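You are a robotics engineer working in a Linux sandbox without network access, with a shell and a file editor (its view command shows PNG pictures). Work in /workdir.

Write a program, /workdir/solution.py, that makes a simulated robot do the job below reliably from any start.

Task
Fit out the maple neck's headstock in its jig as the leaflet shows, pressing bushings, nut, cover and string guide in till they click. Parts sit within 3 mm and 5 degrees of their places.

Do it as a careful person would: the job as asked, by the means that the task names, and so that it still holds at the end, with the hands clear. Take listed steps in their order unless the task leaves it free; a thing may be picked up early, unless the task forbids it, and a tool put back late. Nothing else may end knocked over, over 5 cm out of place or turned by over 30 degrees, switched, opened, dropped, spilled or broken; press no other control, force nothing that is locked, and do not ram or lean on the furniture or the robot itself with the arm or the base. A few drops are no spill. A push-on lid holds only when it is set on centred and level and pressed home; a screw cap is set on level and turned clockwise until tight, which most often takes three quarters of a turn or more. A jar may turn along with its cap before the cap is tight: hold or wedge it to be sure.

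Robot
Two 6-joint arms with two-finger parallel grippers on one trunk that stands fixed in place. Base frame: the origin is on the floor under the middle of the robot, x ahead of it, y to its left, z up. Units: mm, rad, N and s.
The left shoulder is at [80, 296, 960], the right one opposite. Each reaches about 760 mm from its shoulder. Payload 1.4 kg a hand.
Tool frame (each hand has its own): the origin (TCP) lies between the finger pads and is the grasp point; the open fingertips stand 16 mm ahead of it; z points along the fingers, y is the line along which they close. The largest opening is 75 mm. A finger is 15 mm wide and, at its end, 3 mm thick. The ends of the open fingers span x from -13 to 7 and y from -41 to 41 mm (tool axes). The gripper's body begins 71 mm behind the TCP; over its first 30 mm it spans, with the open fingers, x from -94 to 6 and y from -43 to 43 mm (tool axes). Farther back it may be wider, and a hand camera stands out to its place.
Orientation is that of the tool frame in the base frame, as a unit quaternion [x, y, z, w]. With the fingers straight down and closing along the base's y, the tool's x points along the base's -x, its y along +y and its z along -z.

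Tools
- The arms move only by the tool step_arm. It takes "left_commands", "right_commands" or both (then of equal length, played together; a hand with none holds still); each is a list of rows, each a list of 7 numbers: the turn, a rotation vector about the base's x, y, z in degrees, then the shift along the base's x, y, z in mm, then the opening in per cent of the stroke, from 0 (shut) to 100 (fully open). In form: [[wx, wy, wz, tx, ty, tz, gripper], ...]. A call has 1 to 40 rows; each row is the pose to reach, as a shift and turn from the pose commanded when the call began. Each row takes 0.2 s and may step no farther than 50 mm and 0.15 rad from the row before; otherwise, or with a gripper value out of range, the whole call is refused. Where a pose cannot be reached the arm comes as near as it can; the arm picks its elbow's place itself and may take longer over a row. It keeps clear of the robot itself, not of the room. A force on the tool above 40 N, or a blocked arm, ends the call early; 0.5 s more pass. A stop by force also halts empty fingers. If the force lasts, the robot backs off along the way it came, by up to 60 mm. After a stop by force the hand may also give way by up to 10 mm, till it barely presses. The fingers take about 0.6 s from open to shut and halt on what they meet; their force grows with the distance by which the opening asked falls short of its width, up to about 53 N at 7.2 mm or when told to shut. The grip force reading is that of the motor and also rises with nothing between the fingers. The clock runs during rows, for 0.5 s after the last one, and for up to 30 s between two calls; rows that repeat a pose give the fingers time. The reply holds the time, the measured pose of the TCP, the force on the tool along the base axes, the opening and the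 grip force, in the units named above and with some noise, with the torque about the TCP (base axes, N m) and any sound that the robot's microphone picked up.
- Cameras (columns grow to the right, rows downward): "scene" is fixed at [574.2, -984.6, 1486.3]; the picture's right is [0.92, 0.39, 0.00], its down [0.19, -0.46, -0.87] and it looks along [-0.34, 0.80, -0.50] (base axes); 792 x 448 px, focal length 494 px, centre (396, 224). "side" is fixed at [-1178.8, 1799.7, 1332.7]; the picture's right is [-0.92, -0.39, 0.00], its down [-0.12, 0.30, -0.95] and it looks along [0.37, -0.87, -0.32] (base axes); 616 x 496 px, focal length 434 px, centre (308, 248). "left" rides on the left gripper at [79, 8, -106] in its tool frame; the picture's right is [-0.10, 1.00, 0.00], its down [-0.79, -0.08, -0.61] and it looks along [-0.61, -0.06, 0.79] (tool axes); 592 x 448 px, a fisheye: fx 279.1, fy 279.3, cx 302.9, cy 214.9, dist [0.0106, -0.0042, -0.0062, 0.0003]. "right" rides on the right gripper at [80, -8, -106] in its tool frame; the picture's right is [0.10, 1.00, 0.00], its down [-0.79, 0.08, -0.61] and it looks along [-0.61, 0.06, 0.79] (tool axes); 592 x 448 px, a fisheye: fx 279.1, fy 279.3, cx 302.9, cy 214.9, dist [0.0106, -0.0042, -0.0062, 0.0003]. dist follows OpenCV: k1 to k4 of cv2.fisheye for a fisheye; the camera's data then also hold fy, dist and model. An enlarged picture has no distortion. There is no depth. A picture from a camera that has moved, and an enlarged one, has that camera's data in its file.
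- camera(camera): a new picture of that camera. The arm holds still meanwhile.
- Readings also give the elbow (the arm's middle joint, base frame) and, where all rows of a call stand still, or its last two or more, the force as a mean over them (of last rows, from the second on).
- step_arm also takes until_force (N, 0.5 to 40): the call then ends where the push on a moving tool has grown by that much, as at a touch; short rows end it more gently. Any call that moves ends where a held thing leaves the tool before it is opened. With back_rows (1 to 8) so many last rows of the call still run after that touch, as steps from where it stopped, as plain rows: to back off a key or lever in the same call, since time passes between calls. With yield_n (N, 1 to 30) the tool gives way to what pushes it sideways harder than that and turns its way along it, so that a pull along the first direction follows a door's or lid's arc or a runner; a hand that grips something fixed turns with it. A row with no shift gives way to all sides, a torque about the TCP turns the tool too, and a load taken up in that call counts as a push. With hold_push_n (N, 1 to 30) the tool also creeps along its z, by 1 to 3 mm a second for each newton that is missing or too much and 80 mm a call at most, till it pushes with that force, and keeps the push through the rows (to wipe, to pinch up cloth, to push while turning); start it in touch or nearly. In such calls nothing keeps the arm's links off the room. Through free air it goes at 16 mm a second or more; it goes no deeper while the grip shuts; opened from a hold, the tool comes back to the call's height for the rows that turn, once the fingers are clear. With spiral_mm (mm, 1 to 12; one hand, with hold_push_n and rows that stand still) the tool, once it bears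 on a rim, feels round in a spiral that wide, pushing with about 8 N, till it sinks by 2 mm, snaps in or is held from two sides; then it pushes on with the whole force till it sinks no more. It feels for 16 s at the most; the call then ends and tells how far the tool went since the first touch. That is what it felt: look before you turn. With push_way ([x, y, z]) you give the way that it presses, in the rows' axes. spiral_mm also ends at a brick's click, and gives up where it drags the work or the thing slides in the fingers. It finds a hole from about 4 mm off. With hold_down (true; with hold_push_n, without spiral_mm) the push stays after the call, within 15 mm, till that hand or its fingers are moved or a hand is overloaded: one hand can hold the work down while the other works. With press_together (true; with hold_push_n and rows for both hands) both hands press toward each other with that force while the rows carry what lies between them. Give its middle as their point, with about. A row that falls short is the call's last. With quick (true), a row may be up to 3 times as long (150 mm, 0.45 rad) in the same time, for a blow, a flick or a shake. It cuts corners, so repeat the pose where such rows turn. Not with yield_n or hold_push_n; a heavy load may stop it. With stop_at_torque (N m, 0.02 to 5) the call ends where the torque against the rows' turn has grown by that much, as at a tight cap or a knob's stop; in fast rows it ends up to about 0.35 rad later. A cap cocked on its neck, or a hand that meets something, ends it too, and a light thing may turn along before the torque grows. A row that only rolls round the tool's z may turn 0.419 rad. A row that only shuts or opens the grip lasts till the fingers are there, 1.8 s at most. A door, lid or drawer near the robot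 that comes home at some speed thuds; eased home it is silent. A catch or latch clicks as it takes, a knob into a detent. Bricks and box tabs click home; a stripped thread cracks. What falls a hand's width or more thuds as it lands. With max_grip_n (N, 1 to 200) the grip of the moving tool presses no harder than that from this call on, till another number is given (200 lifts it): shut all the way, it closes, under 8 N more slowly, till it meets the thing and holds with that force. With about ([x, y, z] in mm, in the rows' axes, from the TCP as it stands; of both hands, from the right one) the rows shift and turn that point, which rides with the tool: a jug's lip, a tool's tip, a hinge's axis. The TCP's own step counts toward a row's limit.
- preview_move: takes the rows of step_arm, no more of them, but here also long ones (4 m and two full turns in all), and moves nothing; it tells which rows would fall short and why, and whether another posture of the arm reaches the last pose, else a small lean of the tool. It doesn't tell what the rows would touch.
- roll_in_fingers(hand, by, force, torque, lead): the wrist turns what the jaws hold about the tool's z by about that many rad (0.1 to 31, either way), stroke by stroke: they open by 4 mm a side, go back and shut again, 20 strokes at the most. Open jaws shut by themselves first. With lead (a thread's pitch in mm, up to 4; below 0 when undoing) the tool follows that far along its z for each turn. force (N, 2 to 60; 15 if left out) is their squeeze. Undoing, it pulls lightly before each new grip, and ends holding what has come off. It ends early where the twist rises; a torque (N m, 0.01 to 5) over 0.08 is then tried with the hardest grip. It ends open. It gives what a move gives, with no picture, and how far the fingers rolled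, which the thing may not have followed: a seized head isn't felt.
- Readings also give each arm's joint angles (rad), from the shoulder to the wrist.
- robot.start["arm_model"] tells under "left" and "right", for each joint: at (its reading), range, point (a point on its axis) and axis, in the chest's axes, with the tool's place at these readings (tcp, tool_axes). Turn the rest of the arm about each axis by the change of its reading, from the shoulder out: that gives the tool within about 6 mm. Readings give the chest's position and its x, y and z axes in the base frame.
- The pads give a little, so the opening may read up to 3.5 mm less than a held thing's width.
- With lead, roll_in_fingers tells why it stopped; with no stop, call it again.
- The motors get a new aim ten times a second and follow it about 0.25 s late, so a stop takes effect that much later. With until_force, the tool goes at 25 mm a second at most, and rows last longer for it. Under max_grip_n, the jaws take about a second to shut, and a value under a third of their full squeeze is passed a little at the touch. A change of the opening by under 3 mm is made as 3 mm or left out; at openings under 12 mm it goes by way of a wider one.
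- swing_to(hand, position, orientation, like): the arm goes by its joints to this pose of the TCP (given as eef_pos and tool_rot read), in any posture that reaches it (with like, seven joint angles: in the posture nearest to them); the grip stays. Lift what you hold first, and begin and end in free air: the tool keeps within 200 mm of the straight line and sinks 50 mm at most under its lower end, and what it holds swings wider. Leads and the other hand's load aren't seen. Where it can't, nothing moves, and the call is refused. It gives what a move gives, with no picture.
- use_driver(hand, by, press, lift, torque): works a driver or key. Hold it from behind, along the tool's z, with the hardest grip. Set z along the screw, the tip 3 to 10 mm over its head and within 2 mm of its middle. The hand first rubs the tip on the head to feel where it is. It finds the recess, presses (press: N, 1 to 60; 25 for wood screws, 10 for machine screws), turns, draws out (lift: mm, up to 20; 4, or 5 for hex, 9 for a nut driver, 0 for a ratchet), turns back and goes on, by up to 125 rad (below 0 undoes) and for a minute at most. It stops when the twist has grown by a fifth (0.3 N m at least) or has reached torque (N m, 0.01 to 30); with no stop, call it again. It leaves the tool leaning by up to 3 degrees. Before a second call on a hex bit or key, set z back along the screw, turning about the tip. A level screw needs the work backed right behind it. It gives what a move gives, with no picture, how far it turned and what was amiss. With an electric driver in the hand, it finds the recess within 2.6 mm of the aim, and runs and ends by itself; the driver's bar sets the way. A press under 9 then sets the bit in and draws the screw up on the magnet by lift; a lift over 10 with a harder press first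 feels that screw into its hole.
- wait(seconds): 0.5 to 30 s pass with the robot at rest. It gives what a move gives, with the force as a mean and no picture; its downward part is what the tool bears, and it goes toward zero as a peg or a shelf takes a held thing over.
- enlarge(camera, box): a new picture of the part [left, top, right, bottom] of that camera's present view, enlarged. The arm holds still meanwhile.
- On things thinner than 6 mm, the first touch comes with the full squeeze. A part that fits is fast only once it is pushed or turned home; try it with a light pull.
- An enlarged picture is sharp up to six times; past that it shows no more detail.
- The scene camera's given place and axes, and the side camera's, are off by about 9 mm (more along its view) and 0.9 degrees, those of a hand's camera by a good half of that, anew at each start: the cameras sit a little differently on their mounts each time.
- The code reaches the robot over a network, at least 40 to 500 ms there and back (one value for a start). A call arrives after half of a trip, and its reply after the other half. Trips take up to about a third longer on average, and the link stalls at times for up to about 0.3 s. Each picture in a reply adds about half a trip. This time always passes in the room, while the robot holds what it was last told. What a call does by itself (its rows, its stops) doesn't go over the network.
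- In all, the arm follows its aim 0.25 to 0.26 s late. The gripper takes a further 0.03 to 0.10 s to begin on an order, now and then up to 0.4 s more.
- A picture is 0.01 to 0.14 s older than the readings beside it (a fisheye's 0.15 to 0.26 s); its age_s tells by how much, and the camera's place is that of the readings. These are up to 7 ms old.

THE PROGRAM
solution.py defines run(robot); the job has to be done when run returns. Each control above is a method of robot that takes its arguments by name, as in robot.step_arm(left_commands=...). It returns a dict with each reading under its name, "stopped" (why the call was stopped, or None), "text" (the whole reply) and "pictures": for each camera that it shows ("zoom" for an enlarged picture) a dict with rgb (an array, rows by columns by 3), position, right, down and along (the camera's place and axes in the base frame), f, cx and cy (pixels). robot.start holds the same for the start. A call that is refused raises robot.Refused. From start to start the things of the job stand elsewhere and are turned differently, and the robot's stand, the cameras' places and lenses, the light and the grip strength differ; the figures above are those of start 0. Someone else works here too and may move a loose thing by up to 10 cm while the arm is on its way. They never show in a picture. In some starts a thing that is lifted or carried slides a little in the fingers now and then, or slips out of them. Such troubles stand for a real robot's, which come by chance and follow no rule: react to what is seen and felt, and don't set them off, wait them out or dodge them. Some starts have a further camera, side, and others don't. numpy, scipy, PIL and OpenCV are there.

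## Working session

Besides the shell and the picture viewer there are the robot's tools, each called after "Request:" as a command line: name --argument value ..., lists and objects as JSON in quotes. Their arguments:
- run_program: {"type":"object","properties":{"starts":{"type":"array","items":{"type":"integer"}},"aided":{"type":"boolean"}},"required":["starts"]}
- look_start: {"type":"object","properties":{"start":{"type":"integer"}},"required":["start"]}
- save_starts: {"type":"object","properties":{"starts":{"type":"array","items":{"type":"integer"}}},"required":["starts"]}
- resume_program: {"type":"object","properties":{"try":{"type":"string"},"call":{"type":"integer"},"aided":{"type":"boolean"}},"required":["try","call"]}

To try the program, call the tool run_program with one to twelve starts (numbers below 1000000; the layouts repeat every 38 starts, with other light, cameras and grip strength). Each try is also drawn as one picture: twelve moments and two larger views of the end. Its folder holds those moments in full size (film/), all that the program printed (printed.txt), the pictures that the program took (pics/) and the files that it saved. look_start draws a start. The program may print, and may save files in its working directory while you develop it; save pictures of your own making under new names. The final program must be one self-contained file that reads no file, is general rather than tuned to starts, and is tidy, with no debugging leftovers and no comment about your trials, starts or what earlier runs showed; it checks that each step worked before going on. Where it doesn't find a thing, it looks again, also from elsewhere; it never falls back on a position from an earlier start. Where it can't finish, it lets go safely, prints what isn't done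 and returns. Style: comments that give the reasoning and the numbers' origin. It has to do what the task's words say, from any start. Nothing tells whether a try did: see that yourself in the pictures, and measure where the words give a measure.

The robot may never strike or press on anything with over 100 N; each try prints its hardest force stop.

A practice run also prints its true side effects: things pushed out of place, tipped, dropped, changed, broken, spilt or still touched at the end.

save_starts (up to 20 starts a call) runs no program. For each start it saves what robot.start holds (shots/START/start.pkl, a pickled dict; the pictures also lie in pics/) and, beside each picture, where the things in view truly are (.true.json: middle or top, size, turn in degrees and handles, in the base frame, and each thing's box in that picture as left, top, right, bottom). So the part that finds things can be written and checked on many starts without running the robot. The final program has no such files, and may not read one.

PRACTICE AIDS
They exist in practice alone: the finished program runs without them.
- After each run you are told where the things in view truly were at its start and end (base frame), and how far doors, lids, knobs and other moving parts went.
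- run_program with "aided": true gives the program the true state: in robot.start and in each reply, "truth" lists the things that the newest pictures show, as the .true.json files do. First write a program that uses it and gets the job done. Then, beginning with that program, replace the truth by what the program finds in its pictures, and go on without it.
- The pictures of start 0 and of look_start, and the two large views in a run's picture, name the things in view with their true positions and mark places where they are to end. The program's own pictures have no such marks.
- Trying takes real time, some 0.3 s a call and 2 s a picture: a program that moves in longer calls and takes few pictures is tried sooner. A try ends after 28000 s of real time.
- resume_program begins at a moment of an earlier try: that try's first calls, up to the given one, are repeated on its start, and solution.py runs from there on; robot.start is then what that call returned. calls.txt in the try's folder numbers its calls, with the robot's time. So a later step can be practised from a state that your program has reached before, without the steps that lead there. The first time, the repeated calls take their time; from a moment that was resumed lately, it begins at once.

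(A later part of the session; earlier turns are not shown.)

```bash
cd /workdir; for s in 1 8; do awk '/checkpoint 4/{f=1} f' runs/036_start$s/dev.txt | cut -c1-150 | grep -v "land [0-9]"; done | head -120;  grep -h press runs/036_start4/dev.txt | head -24
```

```text
== checkpoint 4 call 582
move nut [467.63 -14.22 752.09  -0.02  -0.04   0.54] cost 0.16 right [ 564.82 -187.32  791.49    0.12   -0.17    0.41] True tilt 15
   see nut [463.62 -11.1  752.07  -0.03   0.03   0.27] 1.00 113
move nut [463.62 -11.1  752.07  -0.03   0.03   0.27] cost 0.16 right [ 564.82 -187.32  791.49    0.12   -0.17    0.41] True tilt 15
   see nut [463.87 -11.06 752.06   0.    -0.     0.21] 0.97 113
   grip [-0.13 -1.37 -0.3 ] 4.8
   held [-0.58 -0.06  0.    0.58  0.76 -0.1 ] 1.00 75
   base [ 0.58  0.3  -0.19  0.04  0.19 -0.03] 0.92 71
   land   [-0.39 -1.38  2.81] [-5.08  0.22  0.25]
   touch  [-1.36 -1.09 -1.22] [-5.19  0.48  0.34]
   slide  [-1.    1.36 -3.18] [-4.84  0.07  0.09]
   right  [-1.48  2.64 -3.57] [-0.1   0.02  0.3 ]
   sink   [-0.64  0.75 -4.67] [-0.06  0.4   0.18]
   line [-0.01  0.77  0.23  0.04  0.11 -0.09] 1.00 70
   press 9 [-1.76  0.4  -4.07] False
   press 13 [-1.57  0.28 -4.92] False
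   #617 heard: snap
   press 17 [-2.1   0.22 -7.29] True
   line [ 0.21  0.86  0.23  0.04  0.11 -0.07] 1.00 71
   seated nut [-0.39  0.17 -0.07  0.14  0.13  0.25] 0.98 97
   line [1.94 1.79 0.68 0.02 0.01 0.06] 0.99 125
   line [ 0.97  1.21 -0.   -0.    0.17 -0.02] 0.98 122
   seated nut [-0.1   0.11 -0.21 -0.12  0.17  0.34] 0.95 194
== checkpoint 5 call 625
move truss rod cover [466.94  64.16 748.07  -0.01   0.08   0.34] cost 1.94 right [ 565.14 -225.99  777.01    0.12   -0.17    0.41] True tilt 20
   see truss rod cover [463.75  66.78 748.03  -0.06  -0.02   0.31] 1.00 187
   grip [-0.6  -0.65  0.27] 28.8
   held [-1.39 -0.12 -0.16 -0.19 -0.67  0.18] 1.00 108
   base [-0.15  0.07 -0.11  0.    0.21  0.14] 0.93 71
   land   [-1.71 -2.52  2.66] [-8.24  8.55 -0.09]
   touch  [-2.27 -2.27 -0.58] [-8.25  8.34 -0.09]
   slide  [ 0.76  1.06 -4.26] [-8.61  8.34  0.03]
   right  [-0.13  1.55 -4.97] [-0.14  0.07 -0.  ]
   sink   [-0.21  0.85 -5.7 ] [0.26 0.03 0.18]
   line [ 0.37  0.22 -0.17  0.05  0.1  -0.03] 1.00 20
   press 9 [-2.76 -0.59 -2.49] False
   #654 heard: snap
   press 13 [-3.28 -0.56 -4.39] True
   line [ 1.12  0.2  -0.11  0.04  0.09 -0.02] 1.00 20
   seated truss rod cover [ 0.18 -0.1  -0.1  -0.21  0.43  0.02] 1.00 136
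   line [ 0.96  1.53 -0.03  0.02 -0.04  0.01] 0.99 74
   line [ 0.78  1.4   0.13 -0.14  0.14 -0.1 ] 0.98 65
   seated truss rod cover [ 0.06 -0.02  0.02 -0.03  0.17  0.13] 1.00 210
== checkpoint 6 call 662
move string guide [467.33  21.91 744.08   0.01   0.03   0.58] cost 0.13 right [ 565.55 -282.99  776.79    0.18   -0.12  -44.59] True tilt 15
   see string guide [464.19  24.33 744.08  -0.01   0.     0.58] 0.86 166
   grip [ 0.69  0.32 -0.89] 10.2
   held [-0.33 -0.47 -0.12  0.26 -0.28 -0.  ] 0.88 107
   base [ 0.64  1.29 -0.36 -0.01  0.23  0.02] 1.00 59
   land   [1.81 0.28 1.52] [  0.2  -14.69   0.12]
   touch  [ 2.54  0.84 -0.47] [  0.22 -14.71  -0.01]
   slide  [-0.69  0.83 -0.14] [  0.21 -15.15  -0.19]
   #676 heard: snap
   right  [-2.48 -1.2  -8.09] [-0.24  0.26  0.11]
   sink   [-1.44 -1.74 -8.38] [-0.54  0.39  0.1 ]
   line [-0.12  0.08 -0.07 -0.08  0.02 -0.03] 1.00 51
   seated string guide [-1.38  0.73 -0.06 -0.76  0.21 -0.  ] 0.76 166
   line [-0.3   0.97  0.04  0.01 -0.02 -0.06] 0.51 76
   line [ 0.06  2.77 -0.04  0.03 -0.   -0.08] 0.53 86
   seated string guide [ 0.21  0.32  0.05 -0.16  0.    0.  ] 0.19 351
== checkpoint 7 call 685
The headstock is fitted out.
calls 686 pics 142 real 770 s cpu 63 s
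== checkpoint 4 call 496
move nut [361.07 -14.36 751.74   0.     0.01  -0.14] cost 0.05 right [ 460.59 -188.86  791.72    0.11   -0.01   -0.01] True tilt 5
   see nut [361.92 -12.81 751.75   0.05  -0.03  -0.25] 0.99 127
   grip [-0.02  0.1   0.03] 5.0
   held [ 0.5   0.1   0.02 -0.26 -0.39 -0.  ] 1.00 72
   base [-0.14 -0.18 -0.03  0.12  0.13 -0.15] 0.99 71
   land   [-0.86 -2.    1.42] [-4.76  0.48 -0.04]
   touch  [-0.11 -1.8  -2.33] [-4.74  0.15 -0.16]
   slide  [ 0.82  0.7  -3.02] [-4.93 -0.01 -0.39]
   right  [ 0.66  1.1  -5.24] [-0.25 -0.34  0.18]
   sink   [ 0.59 -0.46 -5.04] [-0.1  -0.1   0.18]
   line [ 0.28 -0.77  0.44  0.01  0.1   0.02] 1.00 68
   press 9 [-0.56 -0.46 -3.63] False
   press 13 [-0.66 -0.65 -4.71] False
   #524 heard: snap
   press 17 [-0.85 -0.47 -6.41] True
   line [ 0.24 -0.5   0.37  0.    0.1  -0.02] 0.97 70
   seated nut [-0.33  0.03 -0.05 -0.27  0.1   0.19] 1.00 97
   line [-0.06  0.03  0.14  0.1   0.05 -0.11] 1.00 115
   line [ 0.37 -0.08 -0.15  0.03  0.06 -0.11] 0.99 118
   seated nut [-0.06  0.08 -0.33 -0.13 -0.1   0.14] 0.95 192
== checkpoint 5 call 532
move truss rod cover [361.32  63.62 747.71  -0.07  -0.07  -0.24] cost 1.67 right [ 460.58 -227.53  777.25    0.11   -0.01   -0.01] True tilt 10
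   see truss rod cover [362.47  65.03 747.71   0.06   0.17  -0.18] 1.00 186
   grip [-0.41 -0.04 -0.2 ] 28.8
   held [ 0.84 -0.01 -0.06  0.29 -0.17 -0.05] 1.00 100
   base [-0.03 -0.51 -0.41  0.14  0.23 -0.02] 0.99 69
   land   [-0.96 -1.89  3.35] [-8.28  8.41 -0.07]
   touch  [-1.85 -1.86 -2.35] [-8.37  8.42 -0.2 ]
   slide  [ 1.44  0.09 -4.29] [-8.45  8.17 -0.09]
   right  [ 1.91  0.85 -5.59] [-0.05 -0.04  0.06]
   sink   [ 1.61  0.17 -5.53] [-0.05 -0.5   0.07]
   line [ 0.55  0.03 -0.    0.05  0.06 -0.06] 1.00 17
   press 9 [-0.22  0.   -2.24] False
   press 13 [-0.45  0.31 -3.81] False
   #561 heard: snap
   press 17 [-0.55  0.21 -5.3 ] True
   line [ 0.97 -0.02  0.06  0.02  0.02 -0.01] 1.00 19
   seated truss rod cover [ 0.06 -0.41 -0.09 -0.24  0.42 -0.16] 1.00 135
   line [ 0.66 -0.21  0.13  0.05  0.1   0.08] 1.00 56
   line [ 0.95  0.18 -0.24  0.04  0.16 -0.06] 1.00 58
   seated truss rod cover [-0.    0.03  0.22  0.16 -0.42 -0.08] 0.97 373
== checkpoint 6 call 569
move string guide [361.19  21.59 743.74  -0.     0.02  -0.14] cost 0.00 right [ 460.57 -284.53  777.04    0.11    0.04  -45.01] True tilt 5
   see string guide [362.06  22.75 743.74  -0.     0.    -0.14] 0.85 170
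   grip [-0.27  0.41 -0.63] 10.2
   held [ 0.14  0.21 -0.06  1.05 -0.23  0.  ] 0.83 95
   base [ 1.1  -0.31 -0.35 -0.09  0.12  0.1 ] 0.98 60
   land   [ 2.48 -0.01  1.66] [  0.26 -15.01   0.05]
   touch  [ 3.04  0.22 -0.64] [  0.25 -15.18   0.15]
   slide  [ 1.53 -0.37 -1.41] [ -0.05 -15.29   0.19]
   right  [-1.78 -0.79 -7.15] [ 0.07  0.28 -0.  ]
   sink   [-0.3  -0.51 -7.48] [-0.19  0.32 -0.  ]
   line [-0.04 -0.14  0.1  -0.02 -0.02  0.04] 1.00 48
   press 9 [-0.02  0.33 -3.4 ] False
   #596 heard: snap
   press 13 [ 0.08  0.04 -5.19] True
   press 9 [-0.96 -0.58 -2.5 ] False
   press 13 [-1.65 -0.82 -4.38] False
   press 17 [-1.67 -0.71 -6.4 ] True
   press 9 [-1.61 -0.19 -1.19] False
   press 13 [-2.39 -0.34 -2.37] False
   press 17 [-2.58 -0.12 -3.49] False
   press 21 [-3.67 -0.39 -5.4 ] False
   press 25 [-4.15 -0.55 -7.52] True
   press 9 [ 0.47  0.53 -2.57] False
   press 13 [-0.73  0.53 -4.14] False
   press 17 [-0.93  0.39 -5.23] False
   press 21 [-1.64 -0.18 -7.7 ] True
   press 9 [-0.74  0.31 -2.69] False
   press 13 [-0.96  0.5  -4.28] False
   press 17 [-1.36  0.05 -5.86] True
   press 9 [-0.53  1.19 -2.36] False
   press 13 [-1.04  1.39 -3.62] False
   press 17 [-1.05  1.05 -5.31] True
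   press 9 [ 0.1   0.45 -2.73] False
   press 13 [ 0.01  0.53 -3.85] False
   press 17 [-0.54  1.21 -5.42] False
   press 21 [-0.75  1.28 -7.31] True
   press 9 [-1.26 -1.48 -4.6 ] False
   press 13 [-1.92 -1.25 -6.05] False
```

```bash
cd /workdir; wc -l dev/src/*.py; cat dev/src/a_geom.py dev/src/b_shapes.py
```

```text
   95 dev/src/a_geom.py
  163 dev/src/b_shapes.py
  195 dev/src/c_vision.py
  361 dev/src/d_arm.py
  288 dev/src/e_world.py
  167 dev/src/f_job.py
  254 dev/src/g_hands.py
  174 dev/src/h_neck.py
  112 dev/src/i_run.py
 1809 total
"""Fit out a guitar neck's headstock in its jig."""
import dataclasses
import functools
import itertools

import cv2
import numpy as np
from scipy.spatial import ConvexHull
from scipy.spatial.transform import Rotation


class Failure(Exception):
    """A step did not work."""


# --------------------------------------------------------------------------- poses (4 x 4)

def pose(place=(0, 0, 0), turn=(0, 0, 0)):
    T = np.eye(4)
    T[:3, :3] = cv2.Rodrigues(np.array(turn, float))[0]
    T[:3, 3] = place
    return T


def shift(x=0.0, y=0.0, z=0.0):
    return pose((x, y, z))


def spin(x=0.0, y=0.0, z=0.0):
    """A turn about the origin, from a rotation vector in degrees."""
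    return pose(turn=np.radians([x, y, z]))


def raised(T, height):
    return shift(z=height) @ T


def nudge(six):
    return pose(six[:3], six[3:6])


def six_of(T):
    return np.r_[T[:3, 3], Rotation.from_matrix(T[:3, :3]).as_rotvec()]


def inv(T):
    U = np.eye(4)
    U[:3, :3] = T[:3, :3].T
    U[:3, 3] = -T[:3, 3] @ T[:3, :3]
    return U


def carry(T, points):
    return np.asarray(points, float) @ T[:3, :3].T + T[:3, 3]


def gap(A, B):
    """The shift and the turn, both in base axes, that lead from pose(s) A to pose(s) B."""
    way = B[..., :3, 3] - A[..., :3, 3]
    turn = Rotation.from_matrix((B[..., :3, :3] @ np.swapaxes(A[..., :3, :3], -1, -2)).reshape(-1, 3, 3))
    return np.concatenate([way, turn.as_rotvec().reshape(way.shape)], -1)


def between(A, B, step=20.0, count=None):
    """Evenly spaced poses on the straight way from A (left out) to B."""
    way = gap(A, B)
    count = count or int(max(norm(way[:3]) / step, norm(way[3:]) / 0.1)) + 1
    poses = []
    for part in np.arange(1, count + 1) / count:
        T = pose(turn=part * way[3:]) @ A
        T[:3, 3] = A[:3, 3] + part * way[:3]
        poses.append(T)
    return poses


def norm(v):
    return np.linalg.norm(v, axis=-1)


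def unit(v):
    return v / np.maximum(norm(v), 1e-9)[..., None]


def yaw_of(T):
    return np.degrees(np.arctan2(T[1, 0], T[0, 0]))


def lean_of(T):
    """The angle between the pose's z axis and the vertical, in degrees."""
    return np.degrees(np.arccos(np.clip(T[2, 2], -1, 1)))


def wrap(degrees, period=360):
    return (degrees + period / 2) % period - period / 2


# --------------------------------------------------------------------------- shapes
# A tone says how the inside of an edge differs from its outside: (lighter, yellower).
GOLD, WHITE, STEEL, BLACK = (-0.2, 1.0), (0.6, -0.8), (0.0, -1.0), (-0.8, -0.6)
LIGHTER, DARKER, ANY = (1.0, 0.0), (-1.0, 0.0), (0.0, 0.0)


def trace(corners, step, closed=True):
    """Points about `step` apart along a polygon, with the direction of travel at each."""
    corners = np.array(corners, float)
    if closed:
        corners = np.vstack([corners, corners[:1]])
    legs = np.diff(corners, axis=0)
    ends = np.cumsum(norm(legs))
    count = max(2, int(ends[-1] / step))
    at = (np.arange(count) + 0.5) * ends[-1] / count
    leg = np.searchsorted(ends, at)
    way = unit(legs[leg])
    return corners[leg + 1] - way * (ends[leg] - at)[:, None], way


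def mark(corners, tone, step=1.0, closed=True):
    """An edge drawn on a level face, running anticlockwise as seen from above."""
    return *trace(corners, step, closed), tone


def ring(x, y, z, radius, count=32):
    angle = np.arange(count) * 2 * np.pi / count
    return np.c_[x + radius * np.cos(angle), y + radius * np.sin(angle), np.full(count, z)]


def oblong(x, y, z, size_x, size_y):
    return [(x + i * size_x / 2, y + j * size_y / 2, z) for i, j in ((-1, -1), (1, -1), (1, 1), (-1, 1))]


def lathe(*profile):
    """Points of a body of revolution about z, from (radius, height) pairs."""
    return np.vstack([ring(0, 0, z, radius) for radius, z in profile])


def block(low, high, radius=0.0):
    """Points of a box whose edges are rounded with this radius."""
    corners = np.array(list(itertools.product(*zip(np.add(low, radius), np.subtract(high, radius)))))
    ball = unit(np.array([v for v in itertools.product((-2, -1, 0, 1, 2), repeat=3) if 2 in np.abs(v)], float))
    return (corners[:, None] + radius * ball).reshape(-1, 3)


class Solid:
    """A convex body."""

    def __init__(self, points, tone=ANY):
        hull = ConvexHull(points)
        self.points = hull.points[hull.vertices]
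        self.planes = np.unique(hull.equations.round(3), axis=0)
        self.tone = tone

    def outline(self, eye, step):
        """Its silhouette from `eye`, running anticlockwise as seen from there."""
        ahead = unit(self.points.mean(0) - eye)
        right = unit(np.cross(ahead, (0.3, 0.5, 0.81)))
        rays = self.points - eye
        flat = np.c_[rays @ right, rays @ np.cross(right, ahead)] / (rays @ ahead)[:, None]
        return trace(self.points[cv2.convexHull(1000 * flat.astype('f4'), returnPoints=False).ravel()], step)

    def crossed(self, eye, points):
        """How far along each ray from `eye` (1 is at its point) the body begins; inf on a miss."""
        height = self.planes[:, :3] @ eye + self.planes[:, 3]
        rate = (points - eye) @ self.planes[:, :3].T
        at = -height / np.where(np.abs(rate) < 1e-9, 1e-9, rate)
        enter, leave = np.where(rate < 0, at, 0).max(1), np.where(rate >= 0, at, np.inf).min(1)
        return np.where(enter < leave, enter, np.inf)


class Shape:
    """Convex solids, of which the silhouette shows (a point every `step` mm), and marks.

    `bulk` lists the convex bodies that the hand must keep clear of, where these are not the solids.
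    """

    def __init__(self, solids=(), marks=(), step=1.0, bulk=None):
        self.solids, self.marks, self.step = list(solids), list(marks), step
        self.bulk = [np.array(body, float) for body in bulk or [solid.points for solid in self.solids]]
        self.points = np.vstack([solid.points for solid in self.solids] + [edge[0] for edge in self.marks])

    def edges(self, eye):
        """Points, directions and tones of the edges seen from `eye` (in the shape's own frame)."""
        found = list(self.marks)
        for solid in self.solids:
            points, way = solid.outline(eye, self.step)
            keep = np.ones(len(points), bool)
            for other in self.solids:
                if other is not solid:
                    # An edge in front of a solid of its own colour shows as little as a hidden one.
                    keep &= other.crossed(eye, points) > (1e9 if other.tone == solid.tone else 1)
            found.append((points[keep], way[keep], solid.tone))
        return (np.vstack([f[0] for f in found]), np.vstack([f[1] for f in found]),
                np.vstack([np.tile(f[2], (len(f[0]), 1)) for f in found]))


def colour_all(tone, *bodies):
    return [Solid(points, tone) for points in bodies]


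# All sizes below were measured from enlarged pictures, in mm. Heights count from the bench's top,
# which the calibration holds at BENCH.
BENCH = 740.0

# Neck: the origin lies on its underside, below the middle pair of holes; y points to the heel.
HEADSTOCK, FRETBOARD, NUT_END, HEEL = 14.0, 26.0, 118.0, 578.0
HOLES = [(x, y) for x in (-21, 21) for y in (-38, 0, 38)]
GUIDE_HOLE, COVER_SLOT, NUT_SLOT = (0, 19), (0, 76), (0, 114.7)
FRETS = NUT_END + 648 * (1 - 2 ** (-np.arange(20) / 12))
DOTS = [(x, FRETS[n - 1:n + 1].mean()) for n in (3, 5, 7, 9, 12, 15, 17, 19) for x in ((-11, 11) if n == 12 else (0,))]
RIM = [(12, -68), (28, -63), (34, -52), (36, 58)]
NECK = Shape(
    [Solid([(side * half, y, z) for side in (-1, 1) for half, y in ((21.5, NUT_END), (29, HEEL))
            for z in (20.5, FRETBOARD)], BLACK)],
    [mark(ring(x, y, HEADSTOCK, 5.1), DARKER) for x, y in HOLES]
    + [mark(ring(*GUIDE_HOLE, HEADSTOCK, 2.25), DARKER), mark(oblong(*COVER_SLOT, HEADSTOCK, 8.8, 16.7), DARKER),
       mark([(x, y, HEADSTOCK) for x, y in [(-x, y) for x, y in RIM[::-1]] + RIM], ANY, 3.0, closed=False)]
    + [mark(ring(x, y, FRETBOARD + 0.3, 2.93), LIGHTER, 0.7) for x, y in DOTS], step=5.0,
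    bulk=[block((-36, -68, 0), (36, 94, HEADSTOCK)), block((-23, 102, 0), (23, 111, 24.6)),
          block((-26, NUT_END, 0), (26, 350, FRETBOARD)), block((-29, 350, 0), (29, HEEL, FRETBOARD))])
HEADSTOCK_BODY = Shape([Solid([(side * x, y, z) for side in (-1, 1) for x, y in RIM + [(22, NUT_END)] for z in (0, HEADSTOCK)])])

# Jig: the origin lies on the bench, below the middle of the plate; y points to the cradle.
PLATE, POCKET, NECK_SEAT = 22.0, 17.0, 30.0
JIG = Shape(marks=[mark(oblong(x, y, PLATE, 22.9, 18.9), ANY, 1.5) for x, y in HOLES]
            + [mark(oblong(0, 0, PLATE, 80, 120), WHITE, 2.0)],
            bulk=[block((-40, -62, 0), (40, 580, 10)), block((-40, -60, 0), (40, 60, PLATE)),
                  block((-40, 508, 0), (40, 568, 42))]
            # The leaflet's stand leans away behind the jig.
            + [block((65 + 0.55 * z, -20, 0), (400, 540, z + 40)) for z in range(0, 320, 40)])
CRADLE = Shape(marks=[mark(oblong(x, 538, 42, 8, 60), ANY, 1.5) for x in (-35.5, 35.5)])  # in the jig's frame

# Rack: the origin lies on the bench, below the cover's place. It stands beside the jig.
RACK_TOP, RACK_BY_JIG = 12.0, shift(-100, 368)
PINS = [(0, 50 + 37 * k) for k in range(6)]
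RACK = Shape(marks=[mark(oblong(0, 80, RACK_TOP, 40, 350), ANY, 2.0)],
             bulk=[block((-20, -95, 0), (20, 255, RACK_TOP))] + [ring(x, y, RACK_TOP + 6, 2.5, 8) for x, y in PINS])

# Loose parts: the origin is the middle of the underside.
HEAD = Shape(colour_all(GOLD, block((-10.8, -8.8, 0), (10.8, 8.8, 13), 1.5), lathe((2.9, 12), (2.9, 39.2), (2.1, 40)),
                        carry(shift(z=9) @ spin(y=90), lathe((2.4, 10), (2.4, 26))))
             + [Solid(block((23, -9, 6), (37, 9, 12), 2.9), WHITE)], step=0.8)
POST = Shape(colour_all(GOLD, lathe((2.9, 12), (2.9, 39.2), (2.1, 40))), [mark(ring(0, 0, 40, 2.1), ANY, 0.4)], step=0.4)
BUSHING = Shape(colour_all(GOLD, lathe((7.1, 6.4), (7.1, 10.2), (6.6, 10.7)), lathe((4.4, 0), (4.75, 0.4), (4.75, 6.9))),
                [mark(ring(0, 0, 10.7, 3.7), ANY, 0.5)], step=0.4)
NUT = Shape([Solid(block((-21.5, -3, 0), (21.5, 3, 10.8), 0.7), WHITE)], step=0.6)
COVER = Shape(colour_all(BLACK, block((-12, -15, 7.3), (12, 15, 11), 0.8), block((-4, -8, 0), (4, 8, 7.8), 0.4)), step=0.6)
GUIDE = Shape(colour_all(ANY, lathe((6, 13.5), (6, 17.5), (4.5, 19)), lathe((3.5, 8), (3.5, 14)), lathe((2, 0), (2, 8.5))),
              [mark(ring(0, 0, 19, 4.5), ANY, 0.4)], step=0.4)

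# Gripper, in the tool's frame. A finger's sections: z, from and to in x, from and to beyond the opening.
FINGER = [(14.3, -7.4, 5.85, 0, 2.8), (-12.4, -28.2, 5.7, 0.45, 7.6), (-46.7, -51.1, 5.9, 2.5, 21.6), (-72, -80, 6, 2.5, 33)]
PALM = Shape([Solid(block((-94, -48, -130), (8, 48, -58)))])


@functools.lru_cache(64)
def fingers(opening):
    sections = [[[(x, side * (opening / 2 + y), z) for x in (x0, x1) for y in (y0, y1)] for z, x0, x1, y0, y1 in FINGER]
                for side in (-1, 1)]
    return Shape([Solid(a + b, DARKER) for finger in sections for a, b in zip(finger, finger[1:])], step=0.7)
```

```bash
cd /workdir; cat dev/src/d_arm.py
```

```text
# --------------------------------------------------------------------------- calibration

class Sighting:
    def __init__(self, names, miss, root):
        self.names, self.miss, self.root, self.slopes = names, miss, root, None

    def rest(self):
        """What the sighting still misses by, in standard deviations."""
        return self.root @ self.miss()


class Calibration:
    """Least squares over everything the hand cameras have seen of the neck, the jig and the fingers.

    The arms read some mm and degrees off, differently at each start. The unknowns are named
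    blocks of numbers: each arm's errors and the poses of the things that serve as landmarks.
    """

    def __init__(self):
        self.value, self.prior, self.sightings = {}, {}, []

    def add(self, name, mean, spread):
        self.value[name] = np.array(mean, float)
        self.prior[name] = np.array(mean, float), np.array(spread, float)

    def slopes(self, names, miss):
        base, columns = miss(), []
        for name in names:
            value = self.value[name]
            for k in range(len(value)):
                value[k] += 1e-4
                columns.append((miss() - base) / 1e-4)
                value[k] -= 1e-4
        return np.array(columns).T

    def observe(self, names, miss, covariance):
        """`miss()` should be zero, within `covariance`, once the blocks `names` are right."""
        self.sightings.append(Sighting(names, miss, np.linalg.inv(np.linalg.cholesky(covariance))))
        for sighting in self.sightings[-8:]:  # older ones' slopes have settled
            sighting.slopes = self.slopes(sighting.names, sighting.rest)
        ends = dict(zip(self.value, np.cumsum([len(v) for v in self.value.values()])))
        index = {name: np.arange(end - len(self.value[name]), end) for name, end in ends.items()}
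        mean, spread = (np.concatenate(column) for column in zip(*self.prior.values()))
        for round_ in range(4):
            normal = np.diag(spread ** -2)
            pull = (mean - np.concatenate(list(self.value.values()))) / spread ** 2
            for sighting in self.sightings:
                where, rest = np.concatenate([index[name] for name in sighting.names]), sighting.rest()
                # A sighting that stays far off (a bad fit) loses its say.
                weight = 1 if round_ == 0 and sighting is self.sightings[-1] else 1 / (1 + (rest @ rest / 25) ** 2)
                normal[np.ix_(where, where)] += weight * sighting.slopes.T @ sighting.slopes
                pull[where] -= weight * sighting.slopes.T @ rest
            step = np.linalg.solve(normal, pull)
            for name in self.value:
                self.value[name] += step[index[name]]
        return norm(self.sightings[-1].rest())


# --------------------------------------------------------------------------- the arms

def hand_at(place, tilt=0.0, yaw=0.0, lean=0.0):
    """A tool pose: fingers down and closing along y, tilted outward, leaning sideways, then turned."""
    return shift(*place) @ spin(z=yaw) @ spin(x=lean) @ spin(y=180 - tilt)


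class Arm:
    """One arm with its camera. Poses given to it and read from it are true ones, as calibrated."""

    JOINTS = [0, 1, 3, 4, 5, 6]  # the third of the seven listed joints is a dummy
    # Measured by moving each joint to and fro: a joint stops this far (rad) short of its aim,
    FRICTION = np.array([4.3, 20, 9, 9, 8.3, 7.3]) / 1000
    DROOP = np.array([0, 3.2, 3, 0.4, 0, 0]) / 1000  # and its weight carries it this much farther down.
    STIFFNESS = np.array([80, 80, 80, 10, 10, 10])  # N m / rad, from pressing on the bench

    def __init__(self, robot, side, calibration):
        self.robot, self.side, self.calibration = robot, side, calibration
        start, model = robot.start, robot.start['arm_model'][side]
        chest = shift(*start['chest position'])
        self.home = np.array(model['at'])[self.JOINTS]
        self.limits = np.array(model['range'])[self.JOINTS]
        self.limits[2, 0] = 0.24  # here the elbow is stretched out
        self.pivots = carry(chest, model['point'])[self.JOINTS]
        self.axes = unit(np.array(model['axis'])[self.JOINTS])
        self.twists = np.zeros((6, 4, 4))  # each joint's motion as a matrix, for Rodrigues' formula
        self.twists[:, :3, :3] = np.cross(np.eye(3), self.axes[:, None])
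        self.twists[:, :3, 3] = np.cross(self.pivots, self.axes)
        self.tool_home = chest @ pose(model['tcp'], Rotation.from_matrix(np.transpose(model['tool_axes'])).as_rotvec())
        self.q = self.q_aim = self.home
        self.aim = None  # the pose last commanded, in the robot's own terms; None while unknown
        self.sense = np.zeros(6)  # which way each joint moved last
        self.opening, self.load, self.force = 75.0, 0.0, np.zeros(3)  # mm, N, N
        self.held = None  # the pose, in the tool's frame, of what the hand holds
        self.clicked = False
        self.take(start)
        self.lens = start['pictures'][side]
        axes = Rotation.from_matrix(np.transpose([self.lens[k] for k in ('right', 'down', 'along')]))
        self.mount = inv(self.forward(self.q)[0]) @ pose(self.lens['position'], axes.as_rotvec())
        # The errors: joint zeros, sag for each 100 mm of lever, play, the base's pose, the camera's.
        calibration.add(side, np.r_[[0] * 6, 0, 2, -0.5, 4, 4, 0, -2.8, -0.8, -0.3, 0, -1, -1, [0] * 12] / 1000,
                        np.r_[[0.03] * 6, [0.002] * 6, [0.001] * 6, 4, 4, 10, 0.02, 0.02, 0.005, [5] * 3, [0.015] * 3])

    # ---- the robot's own model

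    def forward(self, q):
        """The tool's pose at these joint angles (one set or many), and how it moves with each joint."""
        angle = (q - self.home)[..., None, None]
        links = np.eye(4) + np.sin(angle) * self.twists + (1 - np.cos(angle)) * (self.twists @ self.twists)
        chain = np.stack(list(itertools.accumulate(np.moveaxis(links, -3, 0), np.matmul)), -3)
        T = chain[..., 5, :, :] @ self.tool_home
        axes = (chain[..., :3, :3] @ self.axes[..., None])[..., 0]
        pivots = (chain[..., :3, :3] @ self.pivots[..., None])[..., 0] + chain[..., :3, 3]
        return T, np.swapaxes(np.concatenate([np.cross(axes, T[..., None, :3, 3] - pivots), axes], -1), -1, -2)

    def inverse(self, T, q=None, within=0.05):
        """Joint angles that come `within` so many mm of the pose(s), starting from `q`; NaN where there are none."""
        if q is None:
            out = T[..., :2, 3] - self.pivots[0, :2]
            bearing = np.arctan2(out[..., 1], out[..., 0])
            roll = wrap(np.arctan2(-T[..., 0, 1], T[..., 1, 1]) - bearing, 2 * np.pi)
            q = np.stack(np.broadcast_arrays(bearing * self.axes[0, 2], 0.6, 1.4, 0.9, np.pi / 2, roll), -1)
        weight = np.repeat([1, 200], 3)
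        for _ in range(25):
            now, jacobian = self.forward(q)
            miss, jacobian = gap(now, T) * weight, jacobian * weight[:, None]
            if np.all(norm(miss) < 0.01):
                break
            across = np.swapaxes(jacobian, -1, -2)
            damping = (1 + 80 * norm(miss))[..., None, None] * np.eye(6)  # keeps it steady where the pose is out of reach
            q = q + np.linalg.solve(across @ jacobian + damping, across @ miss[..., None])[..., 0]
            q = np.clip(q, *(self.limits + (-0.1, 0.1)).T)  # true angles may lie beyond the read ones
        return np.where(norm(miss)[..., None] < within, q, np.nan)

    # ---- the calibrated model

    def slip(self, q, sense):
        """How far the true joint angles lie from the readings `q`."""
        zero, sag, play = self.calibration.value[self.side][:18].reshape(3, 6)
        T, jacobian = self.forward(q)
        middle = T[..., :3, :3] @ (-44, 0, -100)  # of the hand, whose weight bends the arm
        lever = jacobian[..., 4, :] * middle[..., :1] - jacobian[..., 3, :] * middle[..., 1:2] - jacobian[..., 2, :]
        return zero + sag * lever / 100 + play * sense

    def base(self):
        shoulder = shift(*self.pivots[0])
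        return shoulder @ nudge(self.calibration.value[self.side][18:24]) @ inv(shoulder)

    def camera_mount(self):
        return self.mount @ nudge(self.calibration.value[self.side][24:])

    def state(self):
        """The joint readings, and toward which side the motors pull."""
        # No weight loads the base joint, so it stays on the side of its play that it last moved to.
        return self.q, np.r_[self.sense[0], np.tanh((self.q_aim - self.q) / 0.003)[1:]]

    def tool(self, state=None):
        q, sense = state or self.state()
        return self.base() @ self.forward(q + self.slip(q, sense))[0]

    def camera(self, state=None):
        return self.tool(state) @ self.camera_mount()

    def angles(self, T, within=0.05):
        """True joint angles for true pose(s); NaN if out of reach."""
        return self.inverse(inv(self.base()) @ T, within=within)

    def room(self, T):
        """How far (rad) the joints would stay from their stops at the pose(s); below 0 if out of reach."""
        q = np.nan_to_num(self.angles(T), nan=9.0)
        q = q - self.slip(q, 0)
        return np.minimum(q - self.limits[:, 0], self.limits[:, 1] - q).min(-1)

    # ---- moving

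    def call(self, control, **arguments):
        try:
            reply = getattr(self.robot, control)(**arguments)
        except self.robot.Refused as refusal:
            raise Failure(f'{control} was refused: {refusal}') from None
        self.clicked |= any(sound in str(reply.get('heard')) for sound in ('snap', 'click'))
        return reply

    def take(self, reply):
        read = pose(reply[self.side + '_eef_pos'], Rotation.from_quat(reply[self.side + '_tool_rot']).as_rotvec())
        coarse = np.array(reply[self.side + '_joint angles'])[self.JOINTS]
        fine = self.inverse(read, coarse)  # the pose is read finer than the angles are
        self.q = coarse if np.isnan(fine[0]) else fine
        self.width = reply[self.side + '_width']

    def swing(self, q):
        """Go to joint readings `q` by the robot's own planner. The commanded pose is known afterward."""
        T = self.forward(q)[0]
        self.take(self.call('swing_to', hand=self.side, position=T[:3, 3].tolist(), like=np.insert(q, 2, 0).tolist(),
                            orientation=Rotation.from_matrix(T[:3, :3]).as_quat().tolist()))
        self.aim, self.q_aim = T, q

    def aims(self, path, force=(0, 0, 0), point=(0, 0, 0)):
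        """The joint aims that make the arm run through true joint angles `path` in spite of its friction.

        On top of that it bears its load, and pushes with `force` (N) at `point` (tool frame).
        """
        path, far = np.array(path), self.q + self.slip(*self.state())
        senses = []
        for q in path:
            back = (q - far) * self.sense < -0.0015
            self.sense = np.where(back | (self.sense == 0), np.sign(q - far), self.sense)
            far = np.where((q - far) * self.sense > 0, q, far)
            senses.append(self.sense)
        T, jacobian = self.forward(path)
        force = np.broadcast_to(force, (len(path), 3))
        self.force, force = force[-1], force + (0, 0, self.load)
        wrench = np.c_[force, np.cross(T[:, :3, :3] @ point, force)]
        bend = (wrench[:, None] @ jacobian)[:, 0] / 1000 / self.STIFFNESS
        return list(path - self.slip(path, np.array(senses)) + self.FRICTION * senses - self.DROOP + bend)

    def through(self, poses):
        """True joint angles for a list of poses, or for the nearest ones where these are just out of reach."""
        path = self.angles(np.array(poses), within=15)
        if np.isnan(path).any():
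            raise Failure(f'the {self.side} arm cannot reach {poses[-1][:3, 3].round()}')
        return list(path)

    def line(self, start, goal, step):
        return self.through(between(start, goal, step))

    def way_to(self, goal, height):
        """True joint angles that rise to `height`, cross over and come down to the goal."""
        here = self.tool()
        above = [raised(T, max(0, height - T[2, 3])) for T in (here, goal)]
        up, down = self.line(here, above[0], 15), self.line(above[1], goal, 15)
        over = self.through(above[1:])[0]
        across = np.linspace(up[-1], over - (0.015, 0, 0, 0, 0, 0), 60)  # the base always comes from one side
        way = gap(*(self.forward(q)[0] for q in (across[:-1], across[1:])))
        count = int(max(norm(way[:, :3]).sum() / 35, norm(way[:, 3:]).sum() / 0.12)) + 2
        across = np.linspace(across[0], across[-1], count)
        T, jacobian = self.forward(across)
        # Joints that move evenly let the hand sink midway. The shoulder makes up for it.
        across[:, 1] += (np.linspace(T[0, 2, 3], T[-1, 2, 3], count) - T[:, 2, 3]) / jacobian[:, 2, 1]
        return [*up, *across, across[-1], over, *down]  # the corners come twice, as the arm would cut them

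    def rows(self, aims):
        """Rows for step_arm that command these joint aims, and the poses they stand for."""
        poses = self.forward(np.array(aims))[0]
        way = gap(self.aim, poses)
        opening = np.full(len(way), np.clip(self.opening / 0.75, 0, 100))
        return np.c_[np.degrees(way[:, 3:]), way[:, :3], opening].tolist(), poses

    def run(self, aims):
        run_arms({self: aims})

    def move(self, goal, step=20.0):
        aims = self.aims(self.line(self.tool(), goal, step))
        self.run(aims + aims[-1:] * 3)

    def travel(self, goal, height):
        aims = self.aims(self.way_to(goal, height))
        self.run(aims + aims[-1:] * 3)

    def glide(self, goal):
        """A short move by the joints, which wanders about half as much as one by rows."""
        self.swing(self.aims(self.through([goal]))[0])

    def land(self, goal, point, within, rise=6.0):
        """Come down on a pose till `point` (tool frame) stops about `within` mm (level, upright) of its place.

        The joints stick and slip, so small corrections don't work: each landing is off by about
        1 mm at random, and the remedy is another landing. The hand rocks by 2 degrees on the
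        way, so that every joint moves and takes up its play.
        """
        place, bias = carry(goal, point), np.zeros(3)
        rocks = np.array([shift(*place + (0, 0, rise)) @ pose(turn=turn) @ shift(*-place) @ goal
                          for turn in itertools.product((-0.03, 0, 0.03), repeat=3)])
        travel = np.nan_to_num(self.angles(goal) - self.angles(rocks))
        rock = rocks[np.minimum(travel[:, 0], np.abs(travel).min(1)).argmax()]  # the base comes from its usual side
        for count in range(1, 15):
            above = shift(*bias) @ rock
            aims = self.aims(self.line(self.tool(), above, 12) + self.through([above])
                             + self.line(above, shift(*bias) @ goal, 4))
            self.run(aims + aims[-1:])
            miss = place - carry(self.tool(), point)
            print('   land', count, miss, bias) if count == 14 else None  # DEV
            if np.all((norm(miss[:2]), abs(miss[2])) < np.multiply(within, 0.9 + 0.1 * count)):
                print('   land', count, miss, bias)  # DEV
                return
            bias = np.clip(bias + miss / min(count + 0.5, 4), -3.5, 3.5)
        raise Failure(f'the {self.side} hand is kept from its place')

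    def push(self, goal, force, point, rows=4):
        """Move toward a pose while the force (N) at `point` (tool frame) changes to `force`, and keep it."""
        forces = np.linspace(self.force, force, rows + 1)[1:]
        aims = self.aims(self.through(between(self.tool(), goal, count=rows)), forces, point)
        self.run(aims + aims[-1:])

    def ease(self):
        """Take the push off, without moving."""
        self.force = np.zeros(3)
        self.run(list(np.linspace(self.q_aim, self.q, 3)[1:]))

    def grip(self, opening):
        self.opening = opening
        self.run([self.q_aim])

    # ---- looking

    def look(self, points=None):
        """A picture: the camera's whole view, or the part that holds `points`, enlarged."""
        T = self.camera()
        if points is None:
            picture = self.call('camera', camera=self.side)['pictures'][self.side]
        else:
            pixels = to_pixels(self.lens, carry(inv(T), points))
            size = self.lens['rgb'].shape[1::-1]
            half = np.clip(np.ptp(pixels, axis=0).max() / 2, 40, 170)
            middle = np.clip((pixels.min(0) + pixels.max(0)) / 2, half, np.array(size) - half)
            box = np.r_[middle - half, middle + half].tolist()
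            picture = self.call('enlarge', camera=self.side, box=box)['pictures']['zoom']
        view = View(picture, T)
        view.arm, view.state, view.tool, view.width = self, self.state(), self.tool(), self.width
        return view

    def mount_miss(self, seen):
        return six_of(self.camera_mount() @ seen)

    def sight_fingers(self):
        """Learn where the camera sits from the fingertips, which must stand against a light ground."""
        shape = fingers(round(self.width, 1))
        view = self.look(carry(self.tool(), [(0, side * (self.width / 2 + 12), 0) for side in (-1, 1)]))
        view.T = self.camera_mount()
        fit = Fit(shape, [view], np.eye(4), (3, 3, 3, 0.02, 0.02, 0.02), 3.0)
        if fit.support > 0.6:
            covariance = np.linalg.inv(fit.info + np.eye(6) * 1e-3) + np.diag([0.1] * 3 + [0.005] * 3) ** 2
            self.calibration.observe([self.side], functools.partial(self.mount_miss, inv(view.T) @ fit.T), covariance)
        return fit


def run_arms(plans):
    """Command each arm's joint aims (lists of one length), one to a row."""
    plans = {arm: np.array([arm.q_aim, *aims]) for arm, aims in plans.items()}
    ways = np.array([gap(*(arm.forward(q)[0] for q in (aims[:-1], aims[1:]))) for arm, aims in plans.items()])
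    counts = np.maximum(norm(ways[..., :3]) / 45, norm(ways[..., 3:]) / 0.135).max(0).astype(int) + 1  # 50 mm, 0.15 rad
    plans = {arm: np.vstack([np.linspace(a, b, count + 1)[1:] for a, b, count in zip(aims, aims[1:], counts)])
             for arm, aims in plans.items()}
    for first in range(0, counts.sum(), 40):
        commands = {}
        for arm, aims in plans.items():
            commands[arm.side + '_commands'], poses = arm.rows(aims[first:first + 40])
            arm.next_aim = poses[-1], aims[first:first + 40][-1]
        reply = arm.call('step_arm', **commands)
        for arm in plans:
            arm.take(reply)
            arm.aim, arm.q_aim = arm.next_aim
        if reply['stopped']:
            for arm in plans:
                arm.swing(arm.q)  # a stop leaves the commanded pose somewhere on the way
            raise Failure(f"a move was stopped: {reply['stopped']}")


def hide_fingers(view, margin=1.5):
    view.cover(fingers(round(view.width, 1)), view.tool, margin)
    view.cover(PALM, view.tool)
    return view
```

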